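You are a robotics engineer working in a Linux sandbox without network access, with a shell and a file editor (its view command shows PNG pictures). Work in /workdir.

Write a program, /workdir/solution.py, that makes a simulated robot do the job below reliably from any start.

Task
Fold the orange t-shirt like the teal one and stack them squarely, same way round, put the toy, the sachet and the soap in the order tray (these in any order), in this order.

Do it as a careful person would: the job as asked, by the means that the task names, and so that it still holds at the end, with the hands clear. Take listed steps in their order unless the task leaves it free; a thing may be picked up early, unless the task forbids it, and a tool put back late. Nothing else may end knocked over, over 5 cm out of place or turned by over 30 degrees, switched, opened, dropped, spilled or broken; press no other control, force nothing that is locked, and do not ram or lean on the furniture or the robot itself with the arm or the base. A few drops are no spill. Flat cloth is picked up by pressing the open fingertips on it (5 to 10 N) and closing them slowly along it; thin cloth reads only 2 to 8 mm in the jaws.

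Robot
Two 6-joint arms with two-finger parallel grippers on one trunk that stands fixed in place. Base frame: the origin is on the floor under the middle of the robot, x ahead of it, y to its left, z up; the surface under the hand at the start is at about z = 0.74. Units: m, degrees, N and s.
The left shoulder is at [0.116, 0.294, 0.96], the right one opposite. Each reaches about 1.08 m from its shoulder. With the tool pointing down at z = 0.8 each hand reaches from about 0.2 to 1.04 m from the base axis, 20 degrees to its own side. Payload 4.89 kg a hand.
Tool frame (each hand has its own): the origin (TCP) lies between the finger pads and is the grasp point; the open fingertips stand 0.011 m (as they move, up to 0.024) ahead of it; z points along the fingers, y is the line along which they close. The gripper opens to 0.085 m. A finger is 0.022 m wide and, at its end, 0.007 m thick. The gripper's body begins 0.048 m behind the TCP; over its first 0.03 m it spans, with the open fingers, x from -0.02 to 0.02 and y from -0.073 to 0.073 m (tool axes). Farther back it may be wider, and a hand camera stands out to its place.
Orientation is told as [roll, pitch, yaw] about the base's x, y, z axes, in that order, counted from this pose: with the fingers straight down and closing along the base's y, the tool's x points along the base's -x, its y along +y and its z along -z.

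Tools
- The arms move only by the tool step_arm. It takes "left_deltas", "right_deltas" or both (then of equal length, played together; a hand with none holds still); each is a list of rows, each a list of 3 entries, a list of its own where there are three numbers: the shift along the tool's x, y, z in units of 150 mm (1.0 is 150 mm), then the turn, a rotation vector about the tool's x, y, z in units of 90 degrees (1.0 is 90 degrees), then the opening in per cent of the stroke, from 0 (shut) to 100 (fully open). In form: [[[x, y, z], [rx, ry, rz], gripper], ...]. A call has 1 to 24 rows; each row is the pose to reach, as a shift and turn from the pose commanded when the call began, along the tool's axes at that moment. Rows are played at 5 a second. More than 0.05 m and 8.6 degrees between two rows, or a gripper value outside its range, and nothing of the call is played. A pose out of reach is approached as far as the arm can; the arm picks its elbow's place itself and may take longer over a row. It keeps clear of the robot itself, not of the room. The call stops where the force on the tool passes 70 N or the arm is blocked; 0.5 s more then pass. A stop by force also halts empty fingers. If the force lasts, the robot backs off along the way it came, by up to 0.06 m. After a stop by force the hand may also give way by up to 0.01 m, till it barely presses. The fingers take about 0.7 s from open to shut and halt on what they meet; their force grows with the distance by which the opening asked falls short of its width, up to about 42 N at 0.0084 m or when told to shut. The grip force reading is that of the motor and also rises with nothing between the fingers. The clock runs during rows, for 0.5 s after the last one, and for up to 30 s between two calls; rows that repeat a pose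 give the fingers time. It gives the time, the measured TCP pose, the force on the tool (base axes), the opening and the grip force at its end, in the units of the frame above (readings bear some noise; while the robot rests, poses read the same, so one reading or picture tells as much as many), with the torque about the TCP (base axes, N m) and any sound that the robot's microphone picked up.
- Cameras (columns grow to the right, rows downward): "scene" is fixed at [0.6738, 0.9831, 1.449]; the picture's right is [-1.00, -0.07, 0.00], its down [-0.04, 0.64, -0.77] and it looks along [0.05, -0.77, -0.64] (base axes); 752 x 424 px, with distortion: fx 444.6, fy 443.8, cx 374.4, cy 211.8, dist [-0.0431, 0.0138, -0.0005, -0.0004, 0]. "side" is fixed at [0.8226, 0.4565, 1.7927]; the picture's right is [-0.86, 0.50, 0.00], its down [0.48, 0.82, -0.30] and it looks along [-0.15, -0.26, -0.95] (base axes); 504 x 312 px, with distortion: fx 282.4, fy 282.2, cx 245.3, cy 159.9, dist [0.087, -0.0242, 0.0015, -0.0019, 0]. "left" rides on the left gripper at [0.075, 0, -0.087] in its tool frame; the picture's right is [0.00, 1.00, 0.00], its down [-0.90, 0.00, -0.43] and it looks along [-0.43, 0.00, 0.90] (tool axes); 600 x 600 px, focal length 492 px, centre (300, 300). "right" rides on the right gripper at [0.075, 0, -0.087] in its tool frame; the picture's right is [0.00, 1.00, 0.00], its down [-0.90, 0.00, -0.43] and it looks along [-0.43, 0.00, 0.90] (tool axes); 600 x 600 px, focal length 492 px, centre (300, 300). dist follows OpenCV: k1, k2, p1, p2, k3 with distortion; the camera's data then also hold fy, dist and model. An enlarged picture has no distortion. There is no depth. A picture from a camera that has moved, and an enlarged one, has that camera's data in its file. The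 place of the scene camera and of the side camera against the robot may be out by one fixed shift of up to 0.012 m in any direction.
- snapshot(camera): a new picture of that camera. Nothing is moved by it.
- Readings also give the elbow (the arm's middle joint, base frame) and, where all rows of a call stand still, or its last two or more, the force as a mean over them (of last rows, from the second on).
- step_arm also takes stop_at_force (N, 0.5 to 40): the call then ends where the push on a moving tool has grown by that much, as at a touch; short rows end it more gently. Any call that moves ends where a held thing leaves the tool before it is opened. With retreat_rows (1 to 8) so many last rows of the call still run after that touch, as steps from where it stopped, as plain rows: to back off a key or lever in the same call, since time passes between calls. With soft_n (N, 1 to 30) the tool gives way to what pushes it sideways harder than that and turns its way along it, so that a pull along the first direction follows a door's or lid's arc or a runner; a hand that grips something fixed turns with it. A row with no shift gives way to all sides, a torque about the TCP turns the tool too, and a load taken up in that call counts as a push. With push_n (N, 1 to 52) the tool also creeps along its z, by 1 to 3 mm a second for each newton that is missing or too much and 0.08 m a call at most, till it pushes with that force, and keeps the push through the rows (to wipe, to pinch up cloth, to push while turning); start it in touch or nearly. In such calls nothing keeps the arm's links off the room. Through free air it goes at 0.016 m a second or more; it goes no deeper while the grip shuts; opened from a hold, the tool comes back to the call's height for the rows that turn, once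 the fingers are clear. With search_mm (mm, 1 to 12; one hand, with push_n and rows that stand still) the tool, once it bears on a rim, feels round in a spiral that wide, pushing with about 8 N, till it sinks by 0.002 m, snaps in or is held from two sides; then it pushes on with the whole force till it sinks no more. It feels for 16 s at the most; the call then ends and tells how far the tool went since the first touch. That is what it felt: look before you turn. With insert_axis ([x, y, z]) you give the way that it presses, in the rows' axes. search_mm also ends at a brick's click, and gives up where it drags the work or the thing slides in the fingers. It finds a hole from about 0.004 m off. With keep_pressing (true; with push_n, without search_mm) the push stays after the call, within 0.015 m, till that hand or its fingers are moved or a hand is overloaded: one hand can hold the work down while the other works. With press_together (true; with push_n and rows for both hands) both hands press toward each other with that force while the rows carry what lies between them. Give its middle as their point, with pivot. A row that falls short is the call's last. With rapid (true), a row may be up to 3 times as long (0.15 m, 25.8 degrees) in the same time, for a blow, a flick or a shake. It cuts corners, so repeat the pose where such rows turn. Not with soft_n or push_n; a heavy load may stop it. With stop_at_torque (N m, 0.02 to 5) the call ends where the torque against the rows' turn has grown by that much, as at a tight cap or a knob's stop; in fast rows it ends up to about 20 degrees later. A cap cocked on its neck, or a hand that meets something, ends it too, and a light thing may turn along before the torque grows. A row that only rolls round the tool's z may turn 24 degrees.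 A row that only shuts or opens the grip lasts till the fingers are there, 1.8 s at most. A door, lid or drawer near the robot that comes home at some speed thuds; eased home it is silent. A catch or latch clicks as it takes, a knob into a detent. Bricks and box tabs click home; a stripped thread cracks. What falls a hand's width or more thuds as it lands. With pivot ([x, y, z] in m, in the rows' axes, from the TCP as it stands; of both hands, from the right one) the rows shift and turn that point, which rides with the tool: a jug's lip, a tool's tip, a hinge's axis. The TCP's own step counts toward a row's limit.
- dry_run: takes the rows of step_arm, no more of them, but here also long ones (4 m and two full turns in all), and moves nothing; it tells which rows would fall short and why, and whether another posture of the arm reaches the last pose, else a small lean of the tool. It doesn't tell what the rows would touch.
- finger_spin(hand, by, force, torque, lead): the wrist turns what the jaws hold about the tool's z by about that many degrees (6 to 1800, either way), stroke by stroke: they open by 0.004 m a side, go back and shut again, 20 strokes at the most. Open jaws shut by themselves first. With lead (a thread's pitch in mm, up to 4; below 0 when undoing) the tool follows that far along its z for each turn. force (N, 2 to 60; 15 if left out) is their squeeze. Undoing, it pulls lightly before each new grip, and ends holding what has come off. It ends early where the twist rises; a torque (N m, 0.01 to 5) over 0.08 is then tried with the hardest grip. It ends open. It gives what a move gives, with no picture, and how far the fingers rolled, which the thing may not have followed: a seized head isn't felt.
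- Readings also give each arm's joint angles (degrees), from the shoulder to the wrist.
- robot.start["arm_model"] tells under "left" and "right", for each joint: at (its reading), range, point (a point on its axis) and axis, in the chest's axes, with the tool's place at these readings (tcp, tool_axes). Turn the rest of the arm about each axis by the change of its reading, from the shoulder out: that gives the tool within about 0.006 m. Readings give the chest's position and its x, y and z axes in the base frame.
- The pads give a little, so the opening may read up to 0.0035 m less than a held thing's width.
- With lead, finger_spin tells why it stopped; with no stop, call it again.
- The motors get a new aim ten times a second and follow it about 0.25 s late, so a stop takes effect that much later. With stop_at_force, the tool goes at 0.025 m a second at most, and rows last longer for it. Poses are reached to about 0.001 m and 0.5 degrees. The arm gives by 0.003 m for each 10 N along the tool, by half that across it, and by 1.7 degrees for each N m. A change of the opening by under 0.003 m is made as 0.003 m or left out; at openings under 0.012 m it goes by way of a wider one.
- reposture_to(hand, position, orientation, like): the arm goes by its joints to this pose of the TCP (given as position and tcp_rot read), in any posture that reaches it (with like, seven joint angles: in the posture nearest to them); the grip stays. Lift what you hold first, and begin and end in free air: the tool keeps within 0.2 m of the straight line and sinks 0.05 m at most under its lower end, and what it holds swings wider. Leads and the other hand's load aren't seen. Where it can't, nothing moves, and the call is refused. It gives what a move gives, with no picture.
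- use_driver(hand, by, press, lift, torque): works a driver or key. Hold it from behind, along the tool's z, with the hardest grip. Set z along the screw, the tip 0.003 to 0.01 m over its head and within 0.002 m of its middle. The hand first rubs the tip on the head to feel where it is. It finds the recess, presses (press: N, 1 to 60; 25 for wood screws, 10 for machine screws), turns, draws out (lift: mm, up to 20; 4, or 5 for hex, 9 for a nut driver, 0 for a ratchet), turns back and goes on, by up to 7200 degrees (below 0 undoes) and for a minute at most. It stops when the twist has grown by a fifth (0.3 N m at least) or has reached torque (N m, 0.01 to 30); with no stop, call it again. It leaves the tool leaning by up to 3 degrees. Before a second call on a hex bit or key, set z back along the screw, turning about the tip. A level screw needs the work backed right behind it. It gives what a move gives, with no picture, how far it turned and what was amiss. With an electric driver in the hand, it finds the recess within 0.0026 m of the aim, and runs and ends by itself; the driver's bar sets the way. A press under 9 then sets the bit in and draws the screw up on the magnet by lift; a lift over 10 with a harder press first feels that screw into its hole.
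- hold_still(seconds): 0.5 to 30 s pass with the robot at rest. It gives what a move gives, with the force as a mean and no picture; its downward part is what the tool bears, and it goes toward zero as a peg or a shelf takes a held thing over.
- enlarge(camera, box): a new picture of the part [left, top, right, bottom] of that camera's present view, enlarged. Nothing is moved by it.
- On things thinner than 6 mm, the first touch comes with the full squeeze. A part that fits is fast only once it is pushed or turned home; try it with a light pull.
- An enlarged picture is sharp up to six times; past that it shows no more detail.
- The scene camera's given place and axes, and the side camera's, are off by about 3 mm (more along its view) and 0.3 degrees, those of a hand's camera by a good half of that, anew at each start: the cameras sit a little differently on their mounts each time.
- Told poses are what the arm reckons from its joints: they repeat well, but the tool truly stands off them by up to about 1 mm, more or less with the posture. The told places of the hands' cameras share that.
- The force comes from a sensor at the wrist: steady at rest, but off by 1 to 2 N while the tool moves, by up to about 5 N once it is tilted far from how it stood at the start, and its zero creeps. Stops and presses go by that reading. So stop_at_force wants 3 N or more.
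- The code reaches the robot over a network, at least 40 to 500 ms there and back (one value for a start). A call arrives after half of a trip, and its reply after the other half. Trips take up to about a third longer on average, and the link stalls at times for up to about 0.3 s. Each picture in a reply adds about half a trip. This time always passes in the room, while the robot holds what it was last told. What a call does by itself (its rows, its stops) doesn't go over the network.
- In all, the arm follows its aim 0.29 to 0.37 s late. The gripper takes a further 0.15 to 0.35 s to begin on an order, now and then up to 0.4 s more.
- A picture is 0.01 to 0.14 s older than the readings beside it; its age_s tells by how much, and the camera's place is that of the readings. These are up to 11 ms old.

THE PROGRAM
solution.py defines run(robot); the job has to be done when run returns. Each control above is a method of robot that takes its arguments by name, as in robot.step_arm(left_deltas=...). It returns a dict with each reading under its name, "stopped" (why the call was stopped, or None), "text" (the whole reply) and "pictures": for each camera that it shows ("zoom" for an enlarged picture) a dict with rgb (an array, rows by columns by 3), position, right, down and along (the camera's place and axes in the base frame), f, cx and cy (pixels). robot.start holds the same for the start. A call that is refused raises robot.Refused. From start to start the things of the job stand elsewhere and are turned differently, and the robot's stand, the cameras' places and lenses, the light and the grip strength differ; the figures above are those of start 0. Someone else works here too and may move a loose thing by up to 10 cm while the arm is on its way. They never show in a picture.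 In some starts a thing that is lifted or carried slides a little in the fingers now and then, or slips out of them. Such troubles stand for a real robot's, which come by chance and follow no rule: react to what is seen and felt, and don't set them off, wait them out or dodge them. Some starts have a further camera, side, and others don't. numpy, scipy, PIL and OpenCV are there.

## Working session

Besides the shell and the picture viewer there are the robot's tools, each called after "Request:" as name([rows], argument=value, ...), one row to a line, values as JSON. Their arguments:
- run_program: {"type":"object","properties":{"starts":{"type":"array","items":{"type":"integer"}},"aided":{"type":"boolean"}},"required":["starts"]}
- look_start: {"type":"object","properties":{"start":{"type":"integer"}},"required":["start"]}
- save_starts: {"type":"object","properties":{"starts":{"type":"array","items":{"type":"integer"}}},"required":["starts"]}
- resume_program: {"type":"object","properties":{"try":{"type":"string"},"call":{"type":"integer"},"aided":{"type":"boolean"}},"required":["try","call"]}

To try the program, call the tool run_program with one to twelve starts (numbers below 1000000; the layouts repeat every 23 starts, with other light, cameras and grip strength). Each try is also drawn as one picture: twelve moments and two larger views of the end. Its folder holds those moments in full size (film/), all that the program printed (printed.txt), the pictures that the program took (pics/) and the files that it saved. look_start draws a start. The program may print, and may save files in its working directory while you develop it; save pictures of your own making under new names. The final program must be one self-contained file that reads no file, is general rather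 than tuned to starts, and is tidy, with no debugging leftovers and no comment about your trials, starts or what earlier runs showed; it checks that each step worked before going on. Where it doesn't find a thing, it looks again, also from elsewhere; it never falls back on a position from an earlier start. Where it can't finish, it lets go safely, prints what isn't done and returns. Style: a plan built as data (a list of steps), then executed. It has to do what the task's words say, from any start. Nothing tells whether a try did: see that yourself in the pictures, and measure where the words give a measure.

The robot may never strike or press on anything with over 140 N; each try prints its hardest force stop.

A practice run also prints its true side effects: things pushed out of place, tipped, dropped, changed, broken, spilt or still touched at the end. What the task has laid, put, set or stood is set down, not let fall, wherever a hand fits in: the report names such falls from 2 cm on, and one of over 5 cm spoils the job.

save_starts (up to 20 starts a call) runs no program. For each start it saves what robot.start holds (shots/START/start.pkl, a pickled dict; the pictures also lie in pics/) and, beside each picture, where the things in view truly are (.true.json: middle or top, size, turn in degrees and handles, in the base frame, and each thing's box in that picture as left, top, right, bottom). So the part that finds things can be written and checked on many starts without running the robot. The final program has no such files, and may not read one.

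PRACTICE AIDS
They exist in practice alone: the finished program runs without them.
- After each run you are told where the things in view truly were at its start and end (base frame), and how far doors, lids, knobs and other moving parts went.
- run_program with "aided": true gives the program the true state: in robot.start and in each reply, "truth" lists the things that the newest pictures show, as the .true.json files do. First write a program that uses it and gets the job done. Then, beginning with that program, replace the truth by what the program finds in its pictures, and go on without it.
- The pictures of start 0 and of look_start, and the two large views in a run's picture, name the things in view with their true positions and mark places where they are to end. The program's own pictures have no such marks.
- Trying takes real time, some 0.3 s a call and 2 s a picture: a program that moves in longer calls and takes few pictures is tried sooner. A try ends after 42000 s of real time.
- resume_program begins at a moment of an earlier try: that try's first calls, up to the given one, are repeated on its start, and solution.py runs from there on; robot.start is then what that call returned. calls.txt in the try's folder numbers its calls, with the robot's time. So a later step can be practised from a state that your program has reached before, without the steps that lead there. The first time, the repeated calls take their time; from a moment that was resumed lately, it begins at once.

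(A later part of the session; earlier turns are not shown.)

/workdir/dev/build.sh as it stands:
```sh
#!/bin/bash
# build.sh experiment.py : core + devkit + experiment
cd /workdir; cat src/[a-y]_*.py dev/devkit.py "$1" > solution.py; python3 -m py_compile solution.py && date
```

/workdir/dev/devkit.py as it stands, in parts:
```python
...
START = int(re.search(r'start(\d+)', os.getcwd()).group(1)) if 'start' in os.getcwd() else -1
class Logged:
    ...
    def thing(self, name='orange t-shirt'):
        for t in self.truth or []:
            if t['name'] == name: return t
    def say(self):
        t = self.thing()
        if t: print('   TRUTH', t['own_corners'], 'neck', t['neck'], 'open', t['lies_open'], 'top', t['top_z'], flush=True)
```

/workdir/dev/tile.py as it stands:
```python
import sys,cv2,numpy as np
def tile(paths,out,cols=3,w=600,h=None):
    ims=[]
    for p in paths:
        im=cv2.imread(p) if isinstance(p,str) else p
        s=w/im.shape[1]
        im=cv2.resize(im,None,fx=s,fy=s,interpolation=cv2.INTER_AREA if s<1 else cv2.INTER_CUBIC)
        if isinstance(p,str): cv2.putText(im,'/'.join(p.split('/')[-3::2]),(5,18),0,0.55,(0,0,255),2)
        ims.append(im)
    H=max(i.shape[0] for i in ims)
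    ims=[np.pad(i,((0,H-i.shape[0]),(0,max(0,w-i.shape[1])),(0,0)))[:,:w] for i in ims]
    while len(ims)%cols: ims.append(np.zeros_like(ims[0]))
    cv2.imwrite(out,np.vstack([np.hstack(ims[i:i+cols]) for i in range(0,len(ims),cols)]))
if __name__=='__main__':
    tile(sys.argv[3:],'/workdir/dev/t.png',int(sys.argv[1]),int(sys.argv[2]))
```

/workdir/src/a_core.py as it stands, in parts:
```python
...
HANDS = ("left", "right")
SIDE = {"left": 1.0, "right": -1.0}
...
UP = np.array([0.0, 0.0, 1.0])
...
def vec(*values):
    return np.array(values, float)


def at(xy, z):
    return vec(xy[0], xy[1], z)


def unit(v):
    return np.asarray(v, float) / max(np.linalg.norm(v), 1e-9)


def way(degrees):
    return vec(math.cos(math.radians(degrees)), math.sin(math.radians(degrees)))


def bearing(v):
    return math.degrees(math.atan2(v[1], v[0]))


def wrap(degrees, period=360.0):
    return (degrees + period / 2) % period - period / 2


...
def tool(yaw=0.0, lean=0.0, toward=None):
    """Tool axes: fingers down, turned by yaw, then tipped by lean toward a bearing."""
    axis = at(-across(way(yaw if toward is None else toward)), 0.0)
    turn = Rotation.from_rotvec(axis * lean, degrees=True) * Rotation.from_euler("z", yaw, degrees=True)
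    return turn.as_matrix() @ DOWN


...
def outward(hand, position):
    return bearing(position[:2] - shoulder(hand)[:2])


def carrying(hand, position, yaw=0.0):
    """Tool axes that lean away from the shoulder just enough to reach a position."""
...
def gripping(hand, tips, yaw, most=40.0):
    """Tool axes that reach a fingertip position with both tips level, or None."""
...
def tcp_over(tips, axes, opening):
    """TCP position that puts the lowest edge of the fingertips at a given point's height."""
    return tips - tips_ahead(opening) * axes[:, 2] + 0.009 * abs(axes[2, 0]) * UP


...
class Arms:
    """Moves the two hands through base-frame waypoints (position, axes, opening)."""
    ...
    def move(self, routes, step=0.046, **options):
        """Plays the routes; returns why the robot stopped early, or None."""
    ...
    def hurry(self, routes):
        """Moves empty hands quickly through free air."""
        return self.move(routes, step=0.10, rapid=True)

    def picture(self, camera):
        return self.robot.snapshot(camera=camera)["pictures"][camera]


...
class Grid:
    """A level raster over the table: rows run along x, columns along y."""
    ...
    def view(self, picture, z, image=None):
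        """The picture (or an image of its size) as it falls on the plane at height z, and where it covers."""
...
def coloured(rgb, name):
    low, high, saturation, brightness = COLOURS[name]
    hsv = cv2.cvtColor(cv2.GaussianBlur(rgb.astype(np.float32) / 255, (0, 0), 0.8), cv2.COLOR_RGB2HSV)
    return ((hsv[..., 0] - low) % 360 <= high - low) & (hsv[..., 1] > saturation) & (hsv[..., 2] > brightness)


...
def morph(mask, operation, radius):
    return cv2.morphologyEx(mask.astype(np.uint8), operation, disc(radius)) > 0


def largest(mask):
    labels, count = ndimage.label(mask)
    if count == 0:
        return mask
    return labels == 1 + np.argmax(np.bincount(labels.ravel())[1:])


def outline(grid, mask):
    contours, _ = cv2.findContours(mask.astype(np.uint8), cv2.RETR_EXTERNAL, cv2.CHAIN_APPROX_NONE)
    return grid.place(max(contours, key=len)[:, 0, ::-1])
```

```bash
cd /workdir; P=runs/003_start0/pics; ls $P/*.png runs/003_start1/pics/*.png; python3 dev/tile.py 4 480 $(ls $P/*.png | grep -v /000_ | tail -n +2) $(ls runs/003_start1/pics/*.png | grep -v /000_| tail -n +2)
```

```text
runs/003_start0/pics/000_left.png
runs/003_start0/pics/000_right.png
runs/003_start0/pics/000_scene.png
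runs/003_start0/pics/000_side.png
runs/003_start0/pics/015_right.png
runs/003_start0/pics/021_left.png
runs/003_start0/pics/027_right.png
runs/003_start0/pics/028_scene.png
runs/003_start0/pics/033_scene.png
runs/003_start0/pics/034_right.png
runs/003_start0/pics/035_left.png
runs/003_start1/pics/000_left.png
runs/003_start1/pics/000_right.png
runs/003_start1/pics/000_scene.png
runs/003_start1/pics/000_side.png
runs/003_start1/pics/002_right.png
runs/003_start1/pics/008_left.png
runs/003_start1/pics/014_right.png
```

View /workdir/dev/t.png

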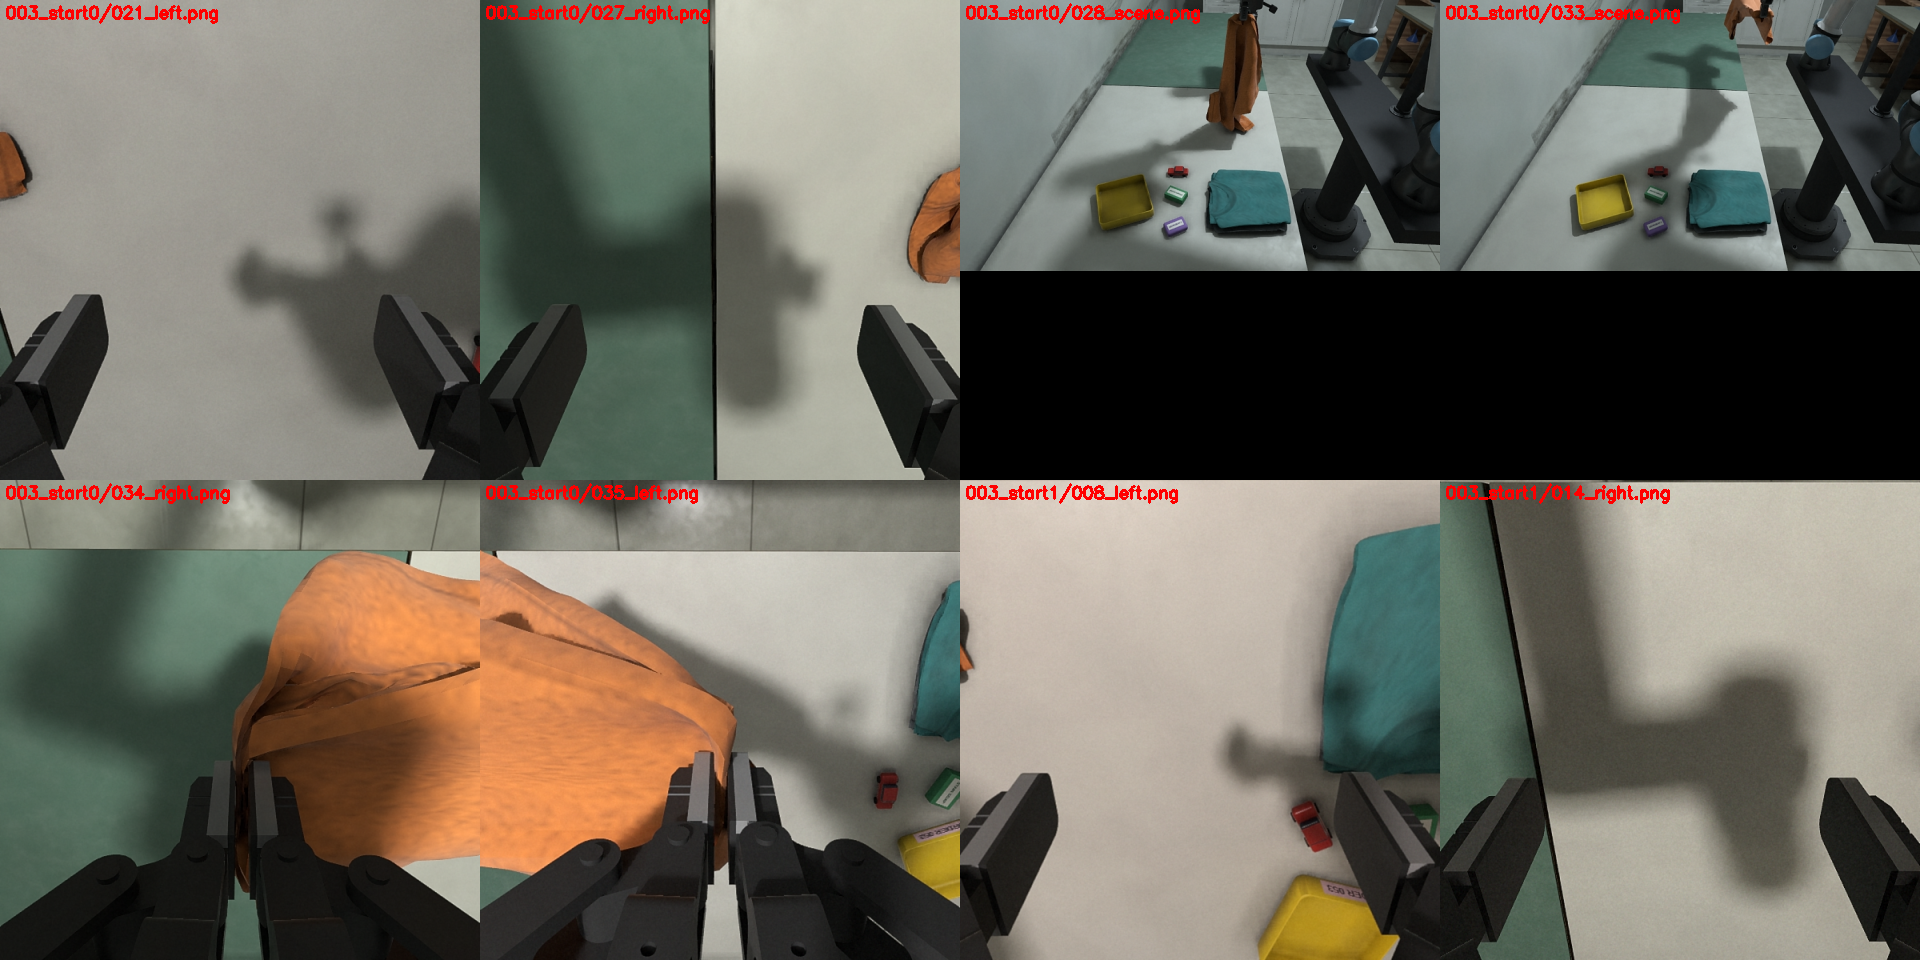

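View /workdir/runs/003_start0/film.png

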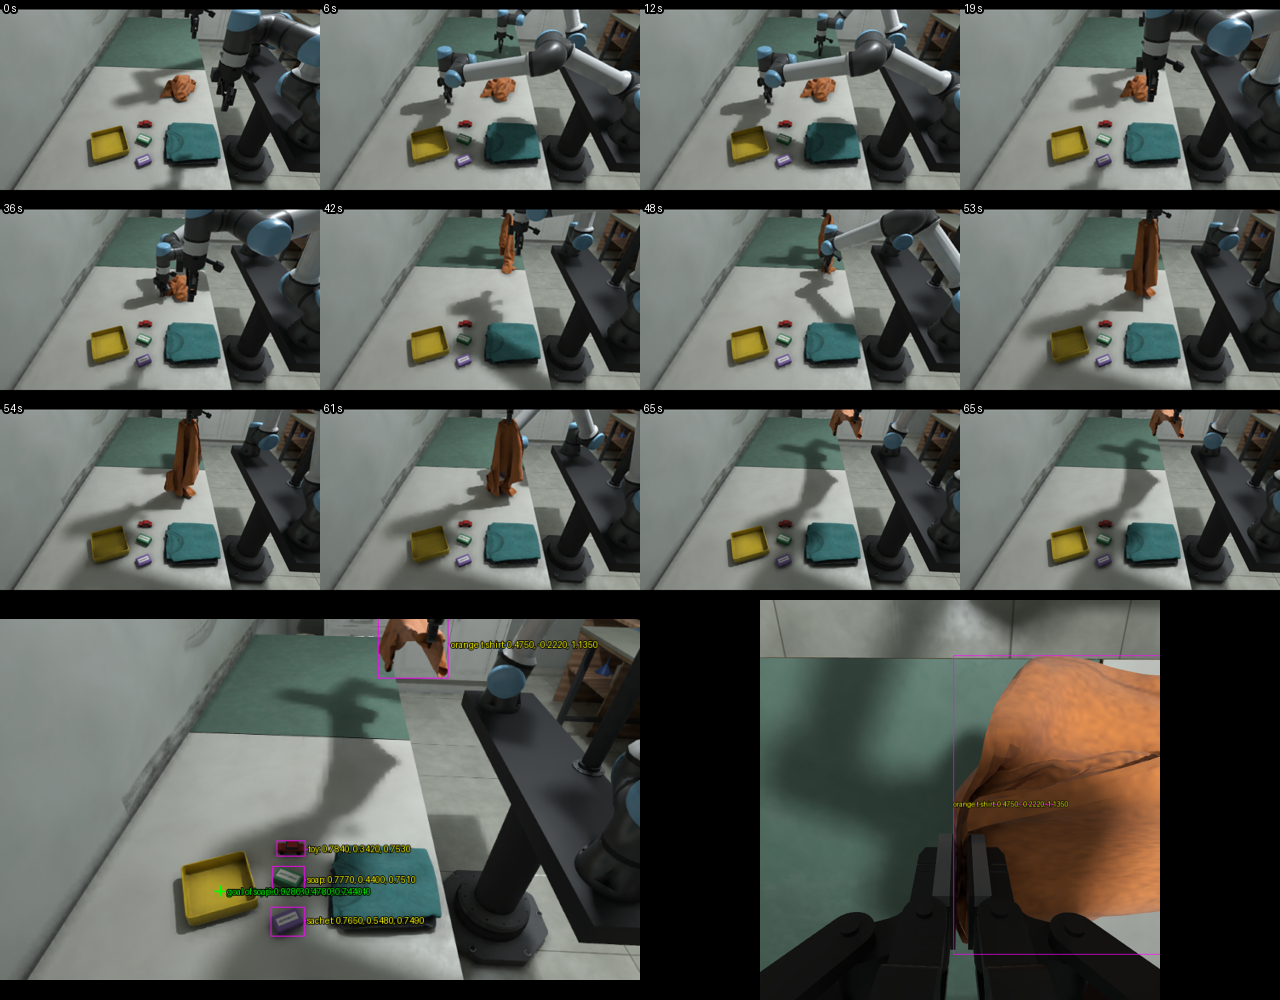

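```bash
cd /workdir; cat > dev/e2.py <<'E'
EDGE = {0: .42, 1: .57, 2: .22, 3: .52, 4: .37, 5: .27, 6: .47, 7: .37, 8: .37, 9: .42, 10: .47, 11: .42}
T = 0.74
G = Grid((0.15, -0.9), (1.3, 0.4), 0.002)
def mask_of(pic):
    m, seen = G.view(pic, T + 0.004, coloured(pic['rgb'], 'orange').astype(np.uint8) * 255)
    return largest(morph(m > 127, cv2.MORPH_OPEN, 2))
def corner_near(o, p, r=0.035):
    p = np.array(p[:2]); 
    if np.linalg.norm(o - p, axis=1).min() > 0.02:
        return p, unit(p - o.mean(0))
    k = 10; n = len(o); idx = np.where(np.linalg.norm(o - p, axis=1) < r)[0]
    best = max(idx, key=lambda i: np.linalg.norm(o[i] - (o[i - k] + o[(i + k) % n]) / 2) - 0.2 * np.linalg.norm(o[i] - p))
    return o[best], unit(o[best] - (o[best - k] + o[(best + k) % n]) / 2)
def pick_yaw(h, xy, b0, b1):
    turn = wrap(b1 - b0); opts = []
    for y in (wrap(b0), wrap(b0 + 180)):
        ax = gripping(h, at(xy, T), y)
        if ax is not None:
            pl = outward(h, at(xy, T))
            opts.append((max(abs(y - pl), abs(y + turn - pl)), y))
    y = min(opts)[1]
    return y, y + turn
def pinch(A, spec, opening=50, press=0.0015, hover=0.07):
    above, down = {}, {}
    for h, (xy, yaw) in spec.items():
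        axes = gripping(h, at(xy, T), yaw)
        p = tcp_over(at(xy, T + press), axes, opening)
        above[h] = [(p + (hover + 0.05) * UP, axes, opening), (p + hover * UP,)]
        down[h] = [(p + 0.008 * UP,), (p,), (None, None, 0.0)]
    A.hurry(above)
    A.move(down)
def look(A, R, xw, edge):
    x = max(edge + 0.1, xw - 0.16)
    p = vec(x, -0.22, 1.33)
    A.hurry({'right': [(A.position['right'] + 0.1 * UP,), (p, carrying('right', p), 100)], 'left': [(A.position['left'] + 0.1 * UP,), (vec(0.55, 0.25, 1.05), tool(), 100)]})
    pic = A.picture('right'); R.say()
    return outline(G, mask_of(pic))
def hold(A, mid, d, z, yaws, ang=90):
    out = {}
    for h in HANDS:
        p = at(mid + SIDE[h] * d / 2 * way(ang), z); out[h] = (p, carrying(h, p, yaws[h]))
    return out
def spread(A, R, pts, d0, d1, z, xw, edge, drag):
    yaws = {}; spec = {}
    for h, (p, d) in pts.items():
        xy = p - 0.02 * d
        y0, yaws[h] = pick_yaw(h, xy, bearing(d), 90 * SIDE[h]); spec[h] = (xy, y0)
    print('spec', spec, yaws)
    pinch(A, spec)
    mid = vec(xw - drag * 0.4, -0.2)
    H = hold(A, mid, d0, z, yaws)
    A.move({h: [(A.position[h] + 0.1 * UP,), H[h]] for h in HANDS})
    d = d0
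    while d < d1 and abs(A.force['left'][1] - A.force['right'][1]) / 2 < 2.5:
        d += 0.025; H = hold(A, mid, d, z, yaws); A.move({h: [H[h]] for h in HANDS})
    A.picture('scene'); R.say()
    end = mid + vec(drag, 0)
    H = hold(A, end, d - 0.012, T + 0.035, yaws)
    A.move({h: [H[h], (None, None, 40)] for h in HANDS})
def run(robot):
    R = Logged(robot); A = Arms(R)
    edge = EDGE[START]; xw = max(edge + 0.27, 0.6)
    s = R.thing(); c = np.array(s['centre'][:2]); neck = np.array(s['neck'][:2])
    A.hurry({'right': [(at(c - vec(0.02, 0), 1.05), tool(), 100)], 'left': [(vec(0.55, 0.42, 1.05),)]})
    o = outline(G, mask_of(A.picture('right')))
    d = unit(neck - c); tip = o[np.argmax(o @ d)]
    pts = {'right': corner_near(o, s['own_corners'][0]), 'left': corner_near(o, tip if START < 8 else s['own_corners'][2])}
    spread(A, R, pts, 0.40 if START < 8 else 0.46, 0.62, 1.05, xw, edge, 0.25 * (START % 2))
    o = look(A, R, xw, edge); s = R.thing()
    ids = (1, 3) if START % 4 < 2 else (0, 1)
    cs = [corner_near(o, s['own_corners'][i]) for i in ids]
    cs.sort(key=lambda c: c[0][1])
    pts = {'right': cs[0], 'left': cs[1]}
    if ids == (1, 3):
        spread(A, R, pts, 0.46, 0.62, 1.05, xw, edge, 0)
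    else:
        spread(A, R, pts, 0.26, 0.40, 1.22, xw - 0.04, edge, 0.42)
    look(A, R, xw, edge)
E
dev/build.sh dev/e2.py
```

```text
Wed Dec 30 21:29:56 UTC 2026
```

Request:
run_program(starts=[0,1,2,3,4,5,6,7,8,9,10,11], aided=true)

```text
start 0: the program ran to its end; ended at 31 s after 16 calls; force stops 0; side effects: none; picture: runs/004_start0/film.png
truly, at the start (base frame, m): orange t-shirt middle [0.605, 0.025, 0.765], its own corners (two of the hem, then the upper outer ends) [[0.521, 0.04, 0.742], [0.597, -0.007, 0.754], [0.602, 0.127, 0.741], [0.576, -0.044, 0.741]], the middle of its top edge [0.686, 0.099, 0.743], 19% lying open; toy middle [0.784, 0.342, 0.753], turned 2.0 degrees; order tray top [0.928, 0.478, 0.744], turned -66.0 degrees; sachet middle [0.765, 0.548, 0.749], turned 30.0 degrees; soap middle [0.777, 0.44, 0.751], turned -22.0 degrees; folded teal t-shirt middle [0.56, 0.447, 0.771], turned -87.0 degrees; folded grey t-shirt middle [0.565, 0.454, 0.75], turned -90.0 degrees
truly, at the end (base frame, m): orange t-shirt middle [0.682, -0.001, 0.767], its own corners (two of the hem, then the upper outer ends) [[0.777, -0.111, 0.747], [0.605, -0.02, 0.763], [0.599, -0.041, 0.741], [0.725, 0.065, 0.741]], the middle of its top edge [0.654, 0.136, 0.742], 22% lying open; toy middle [0.784, 0.342, 0.753], turned 2.0 degrees; order tray top [0.928, 0.478, 0.744], turned -66.0 degrees; sachet middle [0.765, 0.548, 0.749], turned 30.0 degrees; soap middle [0.777, 0.44, 0.751], turned -22.0 degrees; folded teal t-shirt middle [0.56, 0.447, 0.771], turned -87.0 degrees; folded grey t-shirt middle [0.565, 0.454, 0.75], turned -90.0 degrees
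-0.1,0.0] w0.0428 g0.0  
[4] 4r t=6.9 real=191 l [0.711,0.105,0.7658] [-0.1,0.0,-129.9] F[-0.9,1.5,6.6] w0.004 g41.6 | r [0.537,0.0323,0.7706] [0.6,-0.6,-41.1] F[1.4,2.4,14.5] w0.0048 g26.4  
[5] 20r t=11.7 real=242 l [0.6892,-0.0009,1.0469] [0.2,-0.1,-90.0] F[0.1,-3.4,-1.1] w0.004 g41.4 | r [0.6912,-0.4008,1.042] [0.8,0.0,89.8] F[0.1,4.7,-0.6] w0.0036 g41.2  
[6] snapshot {'camera': 'scene'} real=4
   TRUTH [[0.759, -0.348, 0.874], [0.727, -0.395, 0.944], [0.661, -0.098, 0.837], [0.713, -0.116, 0.76]] neck [0.689, -0.023, 1.022] open 0.16 top 1.044
[7] 7r t=14.5 real=100 l [0.6901,-0.0041,0.7754] [0.2,0.1,-90.0] F[0.0,0.7,0.5] w0.034 g0.2 | r [0.6897,-0.3949,0.7751] [0.2,0.2,89.9] F[0.2,0.6,0.7] w0.0336 g0.1  
[8] 7r t=16.8 real=37 l [0.5509,0.2503,1.0506] [0.1,0.1,-0.1] F[0.5,0.8,-0.3] w0.0853 g0.1 | r [0.528,-0.2211,1.3296] [0.3,-0.2,0.0] F[0.9,0.1,-0.4] w0.0853 g0.0  
[9] snapshot {'camera': 'right'} real=2
   TRUTH [[0.761, -0.342, 0.742], [0.725, -0.43, 0.744], [0.662, -0.11, 0.741], [0.708, -0.139, 0.744]] neck [0.693, -0.027, 0.764] open 0.23 top 0.804
spec {'right': (array([ 0.71561884, -0.41784081]), -65.22485943116759), 'left': (array([ 0.7062937 , -0.15892708]), -94.8941306710031)} {'right': -89.99999999999999, 'left': -90.0}
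[10] 7r t=19.3 real=4 l [0.7071,-0.1597,0.8344] [-0.2,0.0,-94.8] F[0.6,0.7,0.6] w0.0433 g0.1 | r [0.7158,-0.4194,0.8341] [-0.1,-0.1,-65.2] F[0.6,0.1,0.5] w0.0433 g0.0  
[11] 4r t=22.8 real=166 l [0.7063,-0.1603,0.774] [0.2,-0.4,-95.0] F[-1.5,-0.7,20.3] w0.0088 g40.9 | r [0.7152,-0.4181,0.7651] [-0.2,-0.1,-65.1] F[-0.2,-0.2,1.3] w0.0032 g41.8  
[12] 9r t=25.3 real=141 l [0.6879,0.0156,1.042] [-0.2,-2.4,-90.0] F[0.4,-42.3,-0.1] w0.0076 g35.2 | r [0.6896,-0.4142,1.0487] [0.1,2.2,-89.7] F[0.0,43.0,-1.3] w0.0027 g41.9  
[13] snapshot {'camera': 'scene'} real=6
   TRUTH [[0.739, -0.245, 0.818], [0.691, -0.429, 1.028], [0.698, -0.053, 0.907], [0.719, 0.02, 0.978]] neck [0.684, 0.08, 0.93] open 0.18 top 1.053
[14] 7r t=28.1 real=152 l [0.6917,0.051,0.7746] [-0.1,2.9,-89.7] F[-0.2,0.8,1.7] w0.0344 g0.0 | r [0.6899,-0.4505,0.7756] [-0.1,-2.2,-90.4] F[0.3,0.2,-0.2] w0.0336 g0.0  
[15] 7r t=31.1 real=59 l [0.5509,0.2508,1.0485] [-0.1,0.1,-0.2] F[-0.2,0.1,-0.3] w0.0853 g0.1 | r [0.5301,-0.2197,1.3298] [-0.2,0.0,0.1] F[0.4,0.4,-0.5] w0.0853 g0.1  
[16] snapshot {'camera': 'right'} real=2
   TRUTH [[0.777, -0.111, 0.747], [0.605, -0.02, 0.763], [0.599, -0.041, 0.741], [0.725, 0.065, 0.741]] neck [0.654, 0.136, 0.742] open 0.22 top 0.836

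start 1: the program ran to its end; ended at 48 s after 21 calls; force stops 0; side effects: none; picture: runs/004_start1/film.png
truly, at the start (base frame, m): orange t-shirt middle [0.77, -0.067, 0.765], its own corners (two of the hem, then the upper outer ends) [[0.684, -0.07, 0.742], [0.769, -0.1, 0.754], [0.744, 0.032, 0.741], [0.757, -0.14, 0.741]], the middle of its top edge [0.833, 0.023, 0.743], 19% lying open; toy middle [0.916, 0.184, 0.753], turned 28.0 degrees; order tray top [1.086, 0.224, 0.744], turned -107.0 degrees; sachet middle [0.966, 0.386, 0.749], turned -8.0 degrees; soap middle [0.921, 0.301, 0.751], turned 6.0 degrees; folded teal t-shirt middle [0.719, 0.271, 0.771], turned -87.0 degrees; folded grey t-shirt middle [0.724, 0.278, 0.75], turned -90.0 degrees
truly, at the end (base frame, m): orange t-shirt middle [0.856, -0.194, 0.757], its own corners (two of the hem, then the upper outer ends) [[0.836, -0.243, 0.742], [0.83, -0.452, 0.742], [0.885, -0.336, 0.741], [0.834, 0.056, 0.759]], the middle of its top edge [0.888, -0.085, 0.742], 31% lying open; toy middle [0.916, 0.184, 0.753], turned 28.0 degrees; order tray top [1.086, 0.224, 0.744], turned -107.0 degrees; sachet middle [0.966, 0.386, 0.749], turned -8.0 degrees; soap middle [0.921, 0.301, 0.751], turned 6.0 degrees; folded teal t-shirt middle [0.719, 0.271, 0.771], turned -87.0 degrees; folded grey t-shirt middle [0.724, 0.278, 0.75], turned -90.0 degrees
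,90.0] F[0.1,-0.1,0.3] w0.0336 g0.0  
[9] 7r t=23.0 real=33 l [0.55,0.2514,1.05] [0.0,-0.1,-0.1] F[0.3,-1.0,0.0] w0.0852 g0.0 | r [0.6808,-0.2208,1.3296] [1.5,-4.8,0.1] F[0.0,-0.1,0.3] w0.0852 g0.1  
[10] snapshot {'camera': 'right'} real=2
   TRUTH [[0.809, -0.421, 0.742], [0.954, -0.429, 0.742], [0.822, -0.102, 0.754], [0.742, -0.072, 0.741]] neck [0.996, -0.002, 0.742] open 0.58 top 0.775
spec {'right': (array([ 0.96218929, -0.42808214]), -84.8055710922652), 'left': (array([ 0.73593092, -0.07366091]), -4.763641690726445)} {'right': -89.99999999999999, 'left': -89.99999999999997}
[11] 7r t=26.6 real=5 l [0.7361,-0.074,0.8332] [0.0,0.1,-4.6] F[-0.1,0.1,-0.4] w0.0432 g0.1 | r [0.9602,-0.4279,0.8336] [-0.2,-0.1,-85.0] F[0.3,-0.3,0.1] w0.0428 g0.1  
[12] 4r t=33.4 real=240 l [0.7365,-0.0732,0.766] [-0.2,-0.2,-4.6] F[-0.2,0.5,3.6] w0.004 g12.7 | r [0.962,-0.4283,0.7678] [0.0,0.2,-84.9] F[-2.0,-0.1,6.9] w0.0048 g7.6  
[13] 14r t=37.0 real=118 l [0.841,0.0285,1.0479] [6.3,-3.2,-90.2] F[0.4,-0.8,-0.6] w0.0036 g11.3 | r [0.8408,-0.429,1.0457] [0.0,-0.1,-90.1] F[-0.2,-0.6,-0.4] w0.004 g4.2  
[14] 1r t=38.3 real=30 l [0.8402,0.0426,1.05] [4.5,-2.2,-90.1] F[0.0,-0.5,-0.1] w0.0036 g11.2 | r [0.8398,-0.4421,1.05] [-0.1,0.0,-90.0] F[-0.1,0.9,-0.1] w0.004 g4.7  
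[15] 1r t=39.3 real=23 l [0.8403,0.0546,1.0495] [4.5,-2.2,-90.1] F[-0.1,-1.3,-0.4] w0.0036 g11.5 | r [0.8401,-0.4551,1.0507] [-0.1,0.0,-90.0] F[-0.3,1.3,-0.2] w0.004 g4.2  
[16] 1r t=40.3 real=25 l [0.8397,0.0673,1.0504] [4.6,-1.8,-90.1] F[0.3,-2.7,-0.2] w0.0036 g11.5 | r [0.8398,-0.4672,1.0492] [-0.1,0.0,-90.0] F[0.0,2.0,0.1] w0.004 g4.4  
[17] 1r t=41.9 real=42 l [0.8399,0.08,1.0497] [2.5,-1.3,-90.0] F[0.1,-4.1,-0.3] w0.0036 g11.4 | r [0.84,-0.4789,1.0499] [0.0,0.1,-90.0] F[-0.2,3.7,0.2] w0.0028 g43.6  
[18] snapshot {'camera': 'scene'} real=7
   TRUTH [[0.831, -0.238, 0.84], [0.847, -0.482, 1.017], [0.888, -0.342, 0.757], [0.84, 0.071, 1.033]] neck [0.865, -0.077, 0.812] open 0.17 top 1.044
[19] 7r t=45.0 real=149 l [0.84,0.0754,0.7755] [-0.1,0.3,-89.9] F[-0.3,0.6,0.4] w0.0344 g0.0 | r [0.841,-0.4763,0.7761] [0.3,0.0,-90.0] F[-0.2,-0.1,0.2] w0.034 g0.0  
[20] 7r t=48.1 real=15 l [0.5516,0.2507,1.0494] [0.1,0.1,-0.2] F[0.4,-0.6,-0.3] w0.0852 g0.1 | r [0.6803,-0.2188,1.3288] [1.5,-4.5,0.0] F[-0.3,-0.6,0.4] w0.0852 g0.1  
[21] snapshot {'camera': 'right'} real=2
   TRUTH [[0.836, -0.243, 0.742], [0.83, -0.452, 0.742], [0.885, -0.336, 0.741], [0.834, 0.056, 0.759]] neck [0.888, -0.085, 0.742] open 0.31 top 0.791

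start 2: the program ran to its end; ended at 41 s after 23 calls; force stops 1, the hardest at 94 N; side effects: none; picture: runs/004_start2/film.png
truly, at the start (base frame, m): orange t-shirt middle [0.468, -0.082, 0.765], its own corners (two of the hem, then the upper outer ends) [[0.386, -0.056, 0.742], [0.456, -0.113, 0.754], [0.478, 0.02, 0.741], [0.43, -0.147, 0.741]], the middle of its top edge [0.558, -0.02, 0.743], 19% lying open; toy middle [0.589, 0.243, 0.753], turned 0.0 degrees; order tray top [0.755, 0.271, 0.744], turned -114.0 degrees; sachet middle [0.585, 0.435, 0.749], turned 36.0 degrees; soap middle [0.588, 0.339, 0.751], turned 7.0 degrees; folded teal t-shirt middle [0.38, 0.31, 0.771], turned -90.0 degrees; order tray middle [0.755, 0.271, 0.757], turned -114.0 degrees; folded grey t-shirt middle [0.386, 0.316, 0.75], turned -93.0 degrees; green shorts middle [0.469, 0.72, 0.774], its own corners (two of the hem, then the upper outer ends) [[0.421, 0.731, 0.741], [0.427, 0.612, 0.741], [0.536, 0.6, 0.744], [0.561, 0.749, 0.743]], the middle of its top edge [0.49, 0.644, 0.741], 18% lying open
truly, at the end (base frame, m): orange t-shirt middle [0.585, 0.053, 0.761], its own corners (two of the hem, then the upper outer ends) [[0.776, -0.006, 0.742], [0.709, 0.012, 0.741], [0.367, 0.073, 0.747], [0.527, -0.016, 0.744]], the middle of its top edge [0.445, 0.042, 0.742], 27% lying open; toy middle [0.589, 0.243, 0.753], turned 0.0 degrees; order tray top [0.755, 0.271, 0.744], turned -114.0 degrees; sachet middle [0.585, 0.435, 0.749], turned 36.0 degrees; soap middle [0.588, 0.339, 0.751], turned 7.0 degrees; folded teal t-shirt middle [0.38, 0.31, 0.771], turned -90.0 degrees; folded grey t-shirt middle [0.386, 0.316, 0.75],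 turned -93.0 degrees; order tray middle [0.755, 0.271, 0.757], turned -114.0 degrees
pose is now the measured one ['stops so far: 1,the hardest at 94 N','stopped in row 4 (right hand): the force on the tool passed its limit at 94 N (the readings are from after the stop) (hand on the other arm); the commanded pose is now the measured one']
[13] 16r t=26.8 real=122 l [0.3908,-0.0809,1.2246] [0.5,1.2,-89.4] F[0.2,-0.5,-0.7] w0.0027 g8.3 | r [0.3942,-0.3213,1.2197] [-0.5,-1.4,-90.1] F[0.5,-0.3,-0.4] w0.0 g16.1  ['stops so far: 1,the hardest at 94 N']
[14] 1r t=27.8 real=25 l [0.3913,-0.0573,1.2203] [-0.3,0.4,-90.0] F[0.3,0.0,-0.4] w0.0027 g8.1 | r [0.3921,-0.3421,1.22] [-0.1,0.1,-90.1] F[0.5,0.0,-0.1] w0.0 g16.1  ['stops so far: 1,the hardest at 94 N']
[15] 1r t=28.8 real=25 l [0.3925,-0.0452,1.22] [-0.1,0.0,-90.0] F[0.2,-0.4,-0.6] w0.0027 g8.3 | r [0.3925,-0.355,1.2199] [-0.2,0.0,-89.6] F[0.4,0.4,0.3] w0.0 g16.2  ['stops so far: 1,the hardest at 94 N']
[16] 1r t=29.8 real=24 l [0.3914,-0.0328,1.2207] [0.4,0.1,-89.9] F[0.4,-0.2,-0.7] w0.0027 g8.5 | r [0.3917,-0.3678,1.2201] [0.3,0.2,-90.1] F[-0.2,0.4,0.5] w0.0 g15.8  ['stops so far: 1,the hardest at 94 N']
[17] 1r t=30.8 real=28 l [0.3923,-0.0196,1.2194] [0.0,-0.2,-90.4] F[0.4,-0.1,-0.6] w0.0027 g7.7 | r [0.392,-0.3799,1.22] [-0.1,0.0,-90.1] F[0.3,0.6,0.1] w0.0 g16.8  ['stops so far: 1,the hardest at 94 N']
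[18] 1r t=31.8 real=24 l [0.3923,-0.0076,1.22] [0.0,-0.2,-89.9] F[0.5,0.2,-0.6] w0.0027 g7.9 | r [0.3924,-0.3929,1.22] [-0.2,0.0,-90.1] F[0.2,0.3,-0.2] w0.0 g16.4  ['stops so far: 1,the hardest at 94 N']
[19] 1r t=32.8 real=22 l [0.3917,0.0048,1.2208] [-0.3,0.2,-89.9] F[0.1,-0.3,-1.1] w0.0027 g8.2 | r [0.3913,-0.4049,1.2202] [0.5,-0.2,-90.1] F[0.2,0.1,-0.2] w0.0 g16.5  ['stops so far: 1,the hardest at 94 N']
[20] snapshot {'camera': 'scene'} real=4
   TRUTH [[0.41, -0.018, 1.128], [0.454, 0.001, 1.021], [0.316, 0.065, 0.772], [0.397, 0.007, 0.846]] neck [0.415, 0.043, 0.798] open 0.11 top 1.226
[21] 15r t=37.4 real=131 l [0.8142,-0.0007,0.7762] [0.3,0.1,-89.9] F[0.2,-0.1,-0.2] w0.034 g0.1 | r [0.8101,-0.3972,0.773] [-0.1,0.2,-89.6] F[0.0,0.2,0.4] w0.034 g0.0  ['stops so far: 1,the hardest at 94 N']
[22] 8r t=40.8 real=37 l [0.5519,0.2508,1.0502] [-0.1,0.1,-0.3] F[0.1,0.0,-0.3] w0.0853 g0.1 | r [0.4434,-0.2175,1.3302] [-0.2,0.1,-0.2] F[0.0,0.4,-0.1] w0.0848 g0.0  ['stops so far: 1,the hardest at 94 N']
[23] snapshot {'camera': 'right'} real=2
   TRUTH [[0.776, -0.006, 0.742], [0.709, 0.012, 0.741], [0.367, 0.073, 0.747], [0.527, -0.016, 0.744]] neck [0.445, 0.042, 0.742] open 0.27 top 0.793

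start 3: the program crashed; ended at 21 s after 9 calls; force stops 0; side effects: none; picture: runs/004_start3/film.png
truly, at the start (base frame, m): orange t-shirt middle [0.808, -0.077, 0.765], its own corners (two of the hem, then the upper outer ends) [[0.724, -0.09, 0.742], [0.811, -0.109, 0.754], [0.771, 0.019, 0.741], [0.804, -0.151, 0.741]], the middle of its top edge [0.86, 0.02, 0.743], 19% lying open; toy middle [0.907, 0.207, 0.753], turned -1.0 degrees; order tray top [1.079, 0.301, 0.744], turned -84.0 degrees; sachet middle [0.867, 0.378, 0.749], turned -4.0 degrees; soap middle [0.864, 0.286, 0.751], turned 5.0 degrees; folded teal t-shirt middle [0.662, 0.285, 0.771], turned -88.0 degrees; folded grey t-shirt middle [0.667, 0.291, 0.75], turned -90.0 degrees
truly, at the end (base frame, m): orange t-shirt middle [0.87, -0.228, 0.752], its own corners (two of the hem, then the upper outer ends) [[0.858, -0.374, 0.742], [0.884, -0.365, 0.76], [0.766, -0.11, 0.752], [0.712, -0.151, 0.741]], the middle of its top edge [0.946, -0.037, 0.742], 41% lying open; toy middle [0.907, 0.207, 0.753], turned -1.0 degrees; order tray top [1.079, 0.301, 0.744], turned -84.0 degrees; sachet middle [0.867, 0.378, 0.749], turned -4.0 degrees; soap middle [0.864, 0.286, 0.751], turned 5.0 degrees; folded teal t-shirt middle [0.662, 0.285, 0.771], turned -88.0 degrees; folded grey t-shirt middle [0.667, 0.291, 0.75], turned -90.0 degrees
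[1] 2r t=1.2 real=3 l [0.5506,0.4207,1.0498] [-0.1,0.0,0.1] F[-0.3,0.1,-0.5] w0.0853 g0.0 | r [0.7881,-0.0763,1.0489] [-0.1,0.2,0.1] F[-0.2,-1.1,-1.2] w0.0853 g0.0  
[2] snapshot {'camera': 'right'} real=1
spec {'right': (array([ 0.73656953, -0.08942781]), -21.801409486351986), 'left': (array([0.87798362, 0.03767685]), -113.62937773065681)} {'right': 90.0, 'left': -90.0}
[3] 7r t=4.0 real=5 l [0.877,0.0372,0.8333] [0.2,0.1,-113.7] F[0.0,0.2,0.0] w0.0425 g0.1 | r [0.7376,-0.0902,0.8342] [0.1,-0.1,-21.7] F[0.2,-0.3,0.4] w0.042 g0.0  
[4] 4r t=10.7 real=361 l [0.8778,0.0379,0.7655] [0.0,-0.1,-113.7] F[-0.2,-0.4,3.9] w0.0045 g9.8 | r [0.7378,-0.0875,0.7699] [1.1,-0.7,-21.8] F[0.7,1.4,11.5] w0.0035 g37.7  
[5] 18r t=14.9 real=171 l [0.689,-0.0019,1.0483] [-0.1,0.0,-90.2] F[-0.4,-3.0,-0.1] w0.0045 g9.5 | r [0.6922,-0.3971,1.0485] [0.9,0.6,89.9] F[0.1,3.1,-0.5] w0.0032 g38.1  
[6] snapshot {'camera': 'scene'} real=5
   TRUTH [[0.763, -0.366, 0.852], [0.702, -0.37, 0.946], [0.649, -0.093, 0.858], [0.695, -0.123, 0.752]] neck [0.686, -0.021, 1.018] open 0.14 top 1.049
[7] 10r t=18.4 real=125 l [0.9409,-0.0033,0.7754] [16.0,-7.3,-90.9] F[-0.5,0.4,0.5] w0.0345 g0.1 | r [0.94,-0.3953,0.7754] [-0.1,-0.1,90.1] F[-0.9,-0.9,1.1] w0.034 g0.1  
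[8] 7r t=21.0 real=37 l [0.5507,0.2497,1.0496] [0.0,0.0,0.1] F[-0.3,0.1,0.0] w0.0853 g0.0 | r [0.6313,-0.2187,1.3293] [0.0,0.1,-0.2] F[-0.1,-1.0,-1.1] w0.0853 g0.0  
[9] snapshot {'camera': 'right'} real=2
   TRUTH [[0.858, -0.374, 0.742], [0.884, -0.365, 0.76], [0.766, -0.11, 0.752], [0.712, -0.151, 0.741]] neck [0.946, -0.037, 0.742] open 0.41 top 0.799
Traceback (most recent call last):
  File "solution.py", line 361, in run
    spread(A, R, pts, 0.26, 0.40, 1.22, xw - 0.04, edge, 0.42)
    ~~~~~~^^^^^^^^^^^^^^^^^^^^^^^^^^^^^^^^^^^^^^^^^^^^^^^^^^^^
  File "solution.py", line 331, in spread
    y0, yaws[h] = pick_yaw(h, xy, bearing(d), 90 * SIDE[h]); spec[h] = (xy, y0)
                  ~~~~~~~~^^^^^^^^^^^^^^^^^^^^^^^^^^^^^^^^^
  File "solution.py", line 305, in pick_yaw
    y = min(opts)[1]
        ~~~^^^^^^
ValueError: min() iterable argument is empty

start 4: the program ran to its end; ended at 42 s after 17 calls; force stops 0; side effects: none; picture: runs/004_start4/film.png
truly, at the start (base frame, m): orange t-shirt middle [0.64, -0.134, 0.765], its own corners (two of the hem, then the upper outer ends) [[0.556, -0.118, 0.742], [0.632, -0.166, 0.754], [0.637, -0.032, 0.741], [0.611, -0.203, 0.741]], the middle of its top edge [0.722, -0.061, 0.743], 19% lying open; toy middle [0.722, 0.21, 0.753], turned 26.0 degrees; order tray top [0.89, 0.237, 0.744], turned -107.0 degrees; sachet middle [0.751, 0.405, 0.749], turned 23.0 degrees; soap middle [0.749, 0.301, 0.751], turned 0.0 degrees; folded teal t-shirt middle [0.526, 0.256, 0.771], turned -85.0 degrees; folded grey t-shirt middle [0.531, 0.263, 0.75], turned -88.0 degrees; green shorts middle [0.619, 0.67, 0.774], its own corners (two of the hem, then the upper outer ends) [[0.571, 0.681, 0.741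], [0.577, 0.562, 0.741], [0.686, 0.55, 0.744], [0.711, 0.699, 0.743]], the middle of its top edge [0.64, 0.594, 0.741], 18% lying open
truly, at the end (base frame, m): orange t-shirt middle [0.579, -0.27, 0.756], its own corners (two of the hem, then the upper outer ends) [[0.584, -0.402, 0.744], [0.638, -0.363, 0.742], [0.683, -0.059, 0.742], [0.513, -0.425, 0.762]], the middle of its top edge [0.586, -0.25, 0.794], 33% lying open; toy middle [0.722, 0.21, 0.753], turned 26.0 degrees; order tray top [0.89, 0.237, 0.744], turned -107.0 degrees; sachet middle [0.751, 0.405, 0.749], turned 23.0 degrees; soap middle [0.749, 0.301, 0.751], turned 0.0 degrees; folded teal t-shirt middle [0.526, 0.256, 0.771], turned -85.0 degrees; folded grey t-shirt middle [0.531, 0.263, 0.75], turned -88.0 degrees
.0] w0.0069 g8.9  
[5] 20r t=15.9 real=183 l [0.6398,-0.0003,1.0494] [-0.1,0.1,-89.8] F[-0.5,-1.7,-0.7] w0.0033 g43.8 | r [0.6441,-0.4002,1.0438] [0.8,0.2,90.3] F[-0.2,1.3,0.1] w0.0027 g43.8  
[6] 1r t=16.8 real=30 l [0.6396,0.0115,1.0496] [-0.2,0.0,-89.9] F[-0.1,-5.8,-0.5] w0.0033 g44.2 | r [0.6406,-0.4111,1.0499] [0.4,0.0,89.7] F[0.4,4.7,-0.6] w0.0027 g43.7  
[7] snapshot {'camera': 'scene'} real=7
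   TRUTH [[0.704, -0.404, 0.867], [0.651, -0.435, 0.946], [0.599, -0.106, 0.863], [0.67, -0.14, 0.764]] neck [0.637, -0.009, 1.013] open 0.15 top 1.053
[8] 7r t=19.8 real=97 l [0.6416,0.0073,0.7756] [0.1,-0.3,-90.1] F[-0.2,0.1,0.0] w0.0345 g0.0 | r [0.6404,-0.4074,0.7753] [-0.1,0.1,90.1] F[-0.1,-0.4,0.4] w0.0339 g0.0  
[9] 7r t=21.9 real=46 l [0.5498,0.2495,1.0501] [-0.3,-0.3,-0.3] F[-0.1,-0.3,0.0] w0.0852 g0.0 | r [0.4783,-0.2225,1.3286] [0.1,-0.6,0.2] F[-0.1,-0.8,-0.1] w0.0852 g0.1  
[10] snapshot {'camera': 'right'} real=1
   TRUTH [[0.715, -0.392, 0.742], [0.659, -0.432, 0.742], [0.592, -0.108, 0.741], [0.67, -0.148, 0.741]] neck [0.641, -0.019, 0.749] open 0.26 top 0.8
spec {'right': (array([ 0.69828992, -0.43114986]), -59.0362434679264), 'left': (array([ 0.66612371, -0.16762076]), -101.175478856219)} {'right': 90.0, 'left': -90.0}
[11] 7r t=24.3 real=4 l [0.6661,-0.1664,0.8306] [-0.4,0.6,-101.0] F[-0.8,-0.4,0.7] w0.0429 g0.0 | r [0.6944,-0.4308,0.8336] [-0.6,0.3,-59.2] F[0.3,-0.8,-0.1] w0.0429 g0.1  
[12] 4r t=31.0 real=383 l [0.6677,-0.168,0.7733] [0.0,-0.1,-100.9] F[-3.2,1.3,19.2] w0.0087 g43.8 | r [0.7001,-0.4305,0.7668] [-0.1,0.2,-59.2] F[3.0,-0.6,8.2] w0.0036 g11.8  
[13] 23r t=36.4 real=292 l [0.6364,0.008,1.0448] [-0.2,-3.0,-90.7] F[-1.5,-61.4,0.2] w0.0075 g40.9 | r [0.6389,-0.4098,1.046] [0.3,-3.3,89.0] F[1.6,60.7,-1.2] w0.0015 g44.0  
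[14] snapshot {'camera': 'scene'} real=16
   TRUTH [[0.626, -0.332, 0.963], [0.629, -0.282, 0.884], [0.616, 0.014, 0.928], [0.664, 0.011, 1.022]] neck [0.622, 0.091, 0.966] open 0.18 top 1.045
[15] 7r t=39.3 real=107 l [0.6439,0.0586,0.7739] [0.1,3.1,-89.9] F[-0.7,-8.1,0.7] w0.0339 g0.0 | r [0.6417,-0.4576,0.7776] [-0.1,2.9,91.1] F[0.7,8.2,0.3] w0.0345 g0.0  
[16] 7r t=41.5 real=43 l [0.5481,0.2497,1.0507] [0.3,-0.3,0.5] F[-0.1,-0.2,-0.2] w0.0852 g0.0 | r [0.4808,-0.2191,1.3271] [-0.7,-0.3,0.0] F[0.4,-0.2,0.2] w0.0852 g0.0  
[17] snapshot {'camera': 'right'} real=4
   TRUTH [[0.584, -0.402, 0.744], [0.638, -0.363, 0.742], [0.683, -0.059, 0.742], [0.513, -0.425, 0.762]] neck [0.586, -0.25, 0.794] open 0.33 top 0.81

start 5: the program ran to its end; ended at 39 s after 17 calls; force stops 0; side effects: none; picture: runs/004_start5/film.png
truly, at the start (base frame, m): orange t-shirt middle [0.556, -0.116, 0.765], its own corners (two of the hem, then the upper outer ends) [[0.476, -0.085, 0.742], [0.542, -0.146, 0.754], [0.572, -0.016, 0.741], [0.515, -0.179, 0.741]], the middle of its top edge [0.65, -0.059, 0.743], 19% lying open; toy middle [0.607, 0.177, 0.753], turned -7.0 degrees; order tray top [0.786, 0.297, 0.744], turned -116.0 degrees; sachet middle [0.633, 0.379, 0.749], turned -4.0 degrees; soap middle [0.627, 0.299, 0.751], turned 2.0 degrees; folded teal t-shirt middle [0.436, 0.333, 0.771], turned -85.0 degrees; folded grey t-shirt middle [0.441, 0.34, 0.75], turned -87.0 degrees; order tray middle [0.786, 0.297, 0.757], turned -116.0 degrees; green shorts middle [0.519, 0.67, 0.774], its own corners (two of the hem, then the upper outer ends) [[0.471, 0.681, 0.741], [0.476, 0.562, 0.741], [0.586, 0.55, 0.744], [0.611, 0.699, 0.743]], the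 middle of its top edge [0.54, 0.594, 0.741], 18% lying open
truly, at the end (base frame, m): orange t-shirt middle [0.626, -0.218, 0.756], its own corners (two of the hem, then the upper outer ends) [[0.571, -0.312, 0.75], [0.615, -0.428, 0.753], [0.632, -0.345, 0.741], [0.599, 0.04, 0.758]], the middle of its top edge [0.657, -0.094, 0.742], 34% lying open; toy middle [0.607, 0.177, 0.753], turned -7.0 degrees; order tray top [0.786, 0.297, 0.744], turned -116.0 degrees; sachet middle [0.633, 0.379, 0.749], turned -4.0 degrees; soap middle [0.627, 0.299, 0.751], turned 2.0 degrees; folded teal t-shirt middle [0.436, 0.333, 0.771], turned -85.0 degrees; folded grey t-shirt middle [0.441, 0.34, 0.75], turned -87.0 degrees; order tray middle [0.786, 0.297, 0.757], turned -116.0 degrees
887,-0.0943,0.7701] [0.7,-0.7,-48.8] F[1.5,1.8,14.6] w0.0052 g15.9  
[5] 21r t=12.7 real=234 l [0.5008,-0.0013,1.0481] [-0.1,0.0,-90.0] F[0.2,-2.5,-1.1] w0.0044 g24.6 | r [0.5029,-0.4014,1.0437] [1.1,-0.2,89.8] F[0.6,2.1,0.0] w0.004 g24.7  
[6] 1r t=13.6 real=27 l [0.4996,0.0119,1.0503] [-0.1,-0.2,-90.0] F[0.2,-6.0,-0.7] w0.0044 g24.7 | r [0.5003,-0.4105,1.0504] [0.0,-0.1,90.2] F[0.1,6.0,-0.4] w0.004 g24.9  
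[7] snapshot {'camera': 'scene'} real=6
   TRUTH [[0.563, -0.421, 0.89], [0.527, -0.431, 0.963], [0.469, -0.094, 0.856], [0.535, -0.121, 0.773]] neck [0.498, -0.011, 1.027] open 0.16 top 1.053
[8] 10r t=17.1 real=117 l [0.7502,0.0093,0.7751] [-0.2,0.3,-90.0] F[0.3,-0.1,0.7] w0.0345 g0.0 | r [0.7504,-0.4097,0.7752] [-0.2,0.1,89.8] F[0.5,-0.1,1.9] w0.0335 g0.0  
[9] 7r t=19.2 real=39 l [0.5483,0.2494,1.0484] [-0.3,-0.6,0.2] F[-0.2,-0.6,-0.4] w0.0848 g0.1 | r [0.4408,-0.2193,1.3293] [-0.5,-0.3,0.3] F[0.2,0.2,0.0] w0.0852 g0.1  
[10] snapshot {'camera': 'right'} real=2
   TRUTH [[0.707, -0.425, 0.742], [0.72, -0.425, 0.747], [0.584, -0.098, 0.753], [0.534, -0.144, 0.741]] neck [0.756, -0.023, 0.745] open 0.4 top 0.79
spec {'right': (array([ 0.71438464, -0.41453075]), 34.992020198558464), 'left': (array([ 0.544, -0.148]), 0.0)} {'right': 90.0, 'left': -90.0}
[11] 7r t=21.6 real=4 l [0.5417,-0.1472,0.8331] [0.4,0.5,0.2] F[0.2,-0.1,1.5] w0.0432 g0.1 | r [0.7101,-0.4122,0.8317] [0.4,0.5,34.8] F[0.3,0.3,0.2] w0.0424 g0.2  
[12] 4r t=28.3 real=250 l [0.5454,-0.1475,0.7662] [0.0,0.3,0.2] F[-0.5,0.4,6.1] w0.006 g2.9 | r [0.7145,-0.4127,0.7698] [0.8,-0.3,35.0] F[-3.1,3.7,16.9] w0.0075 g12.6  
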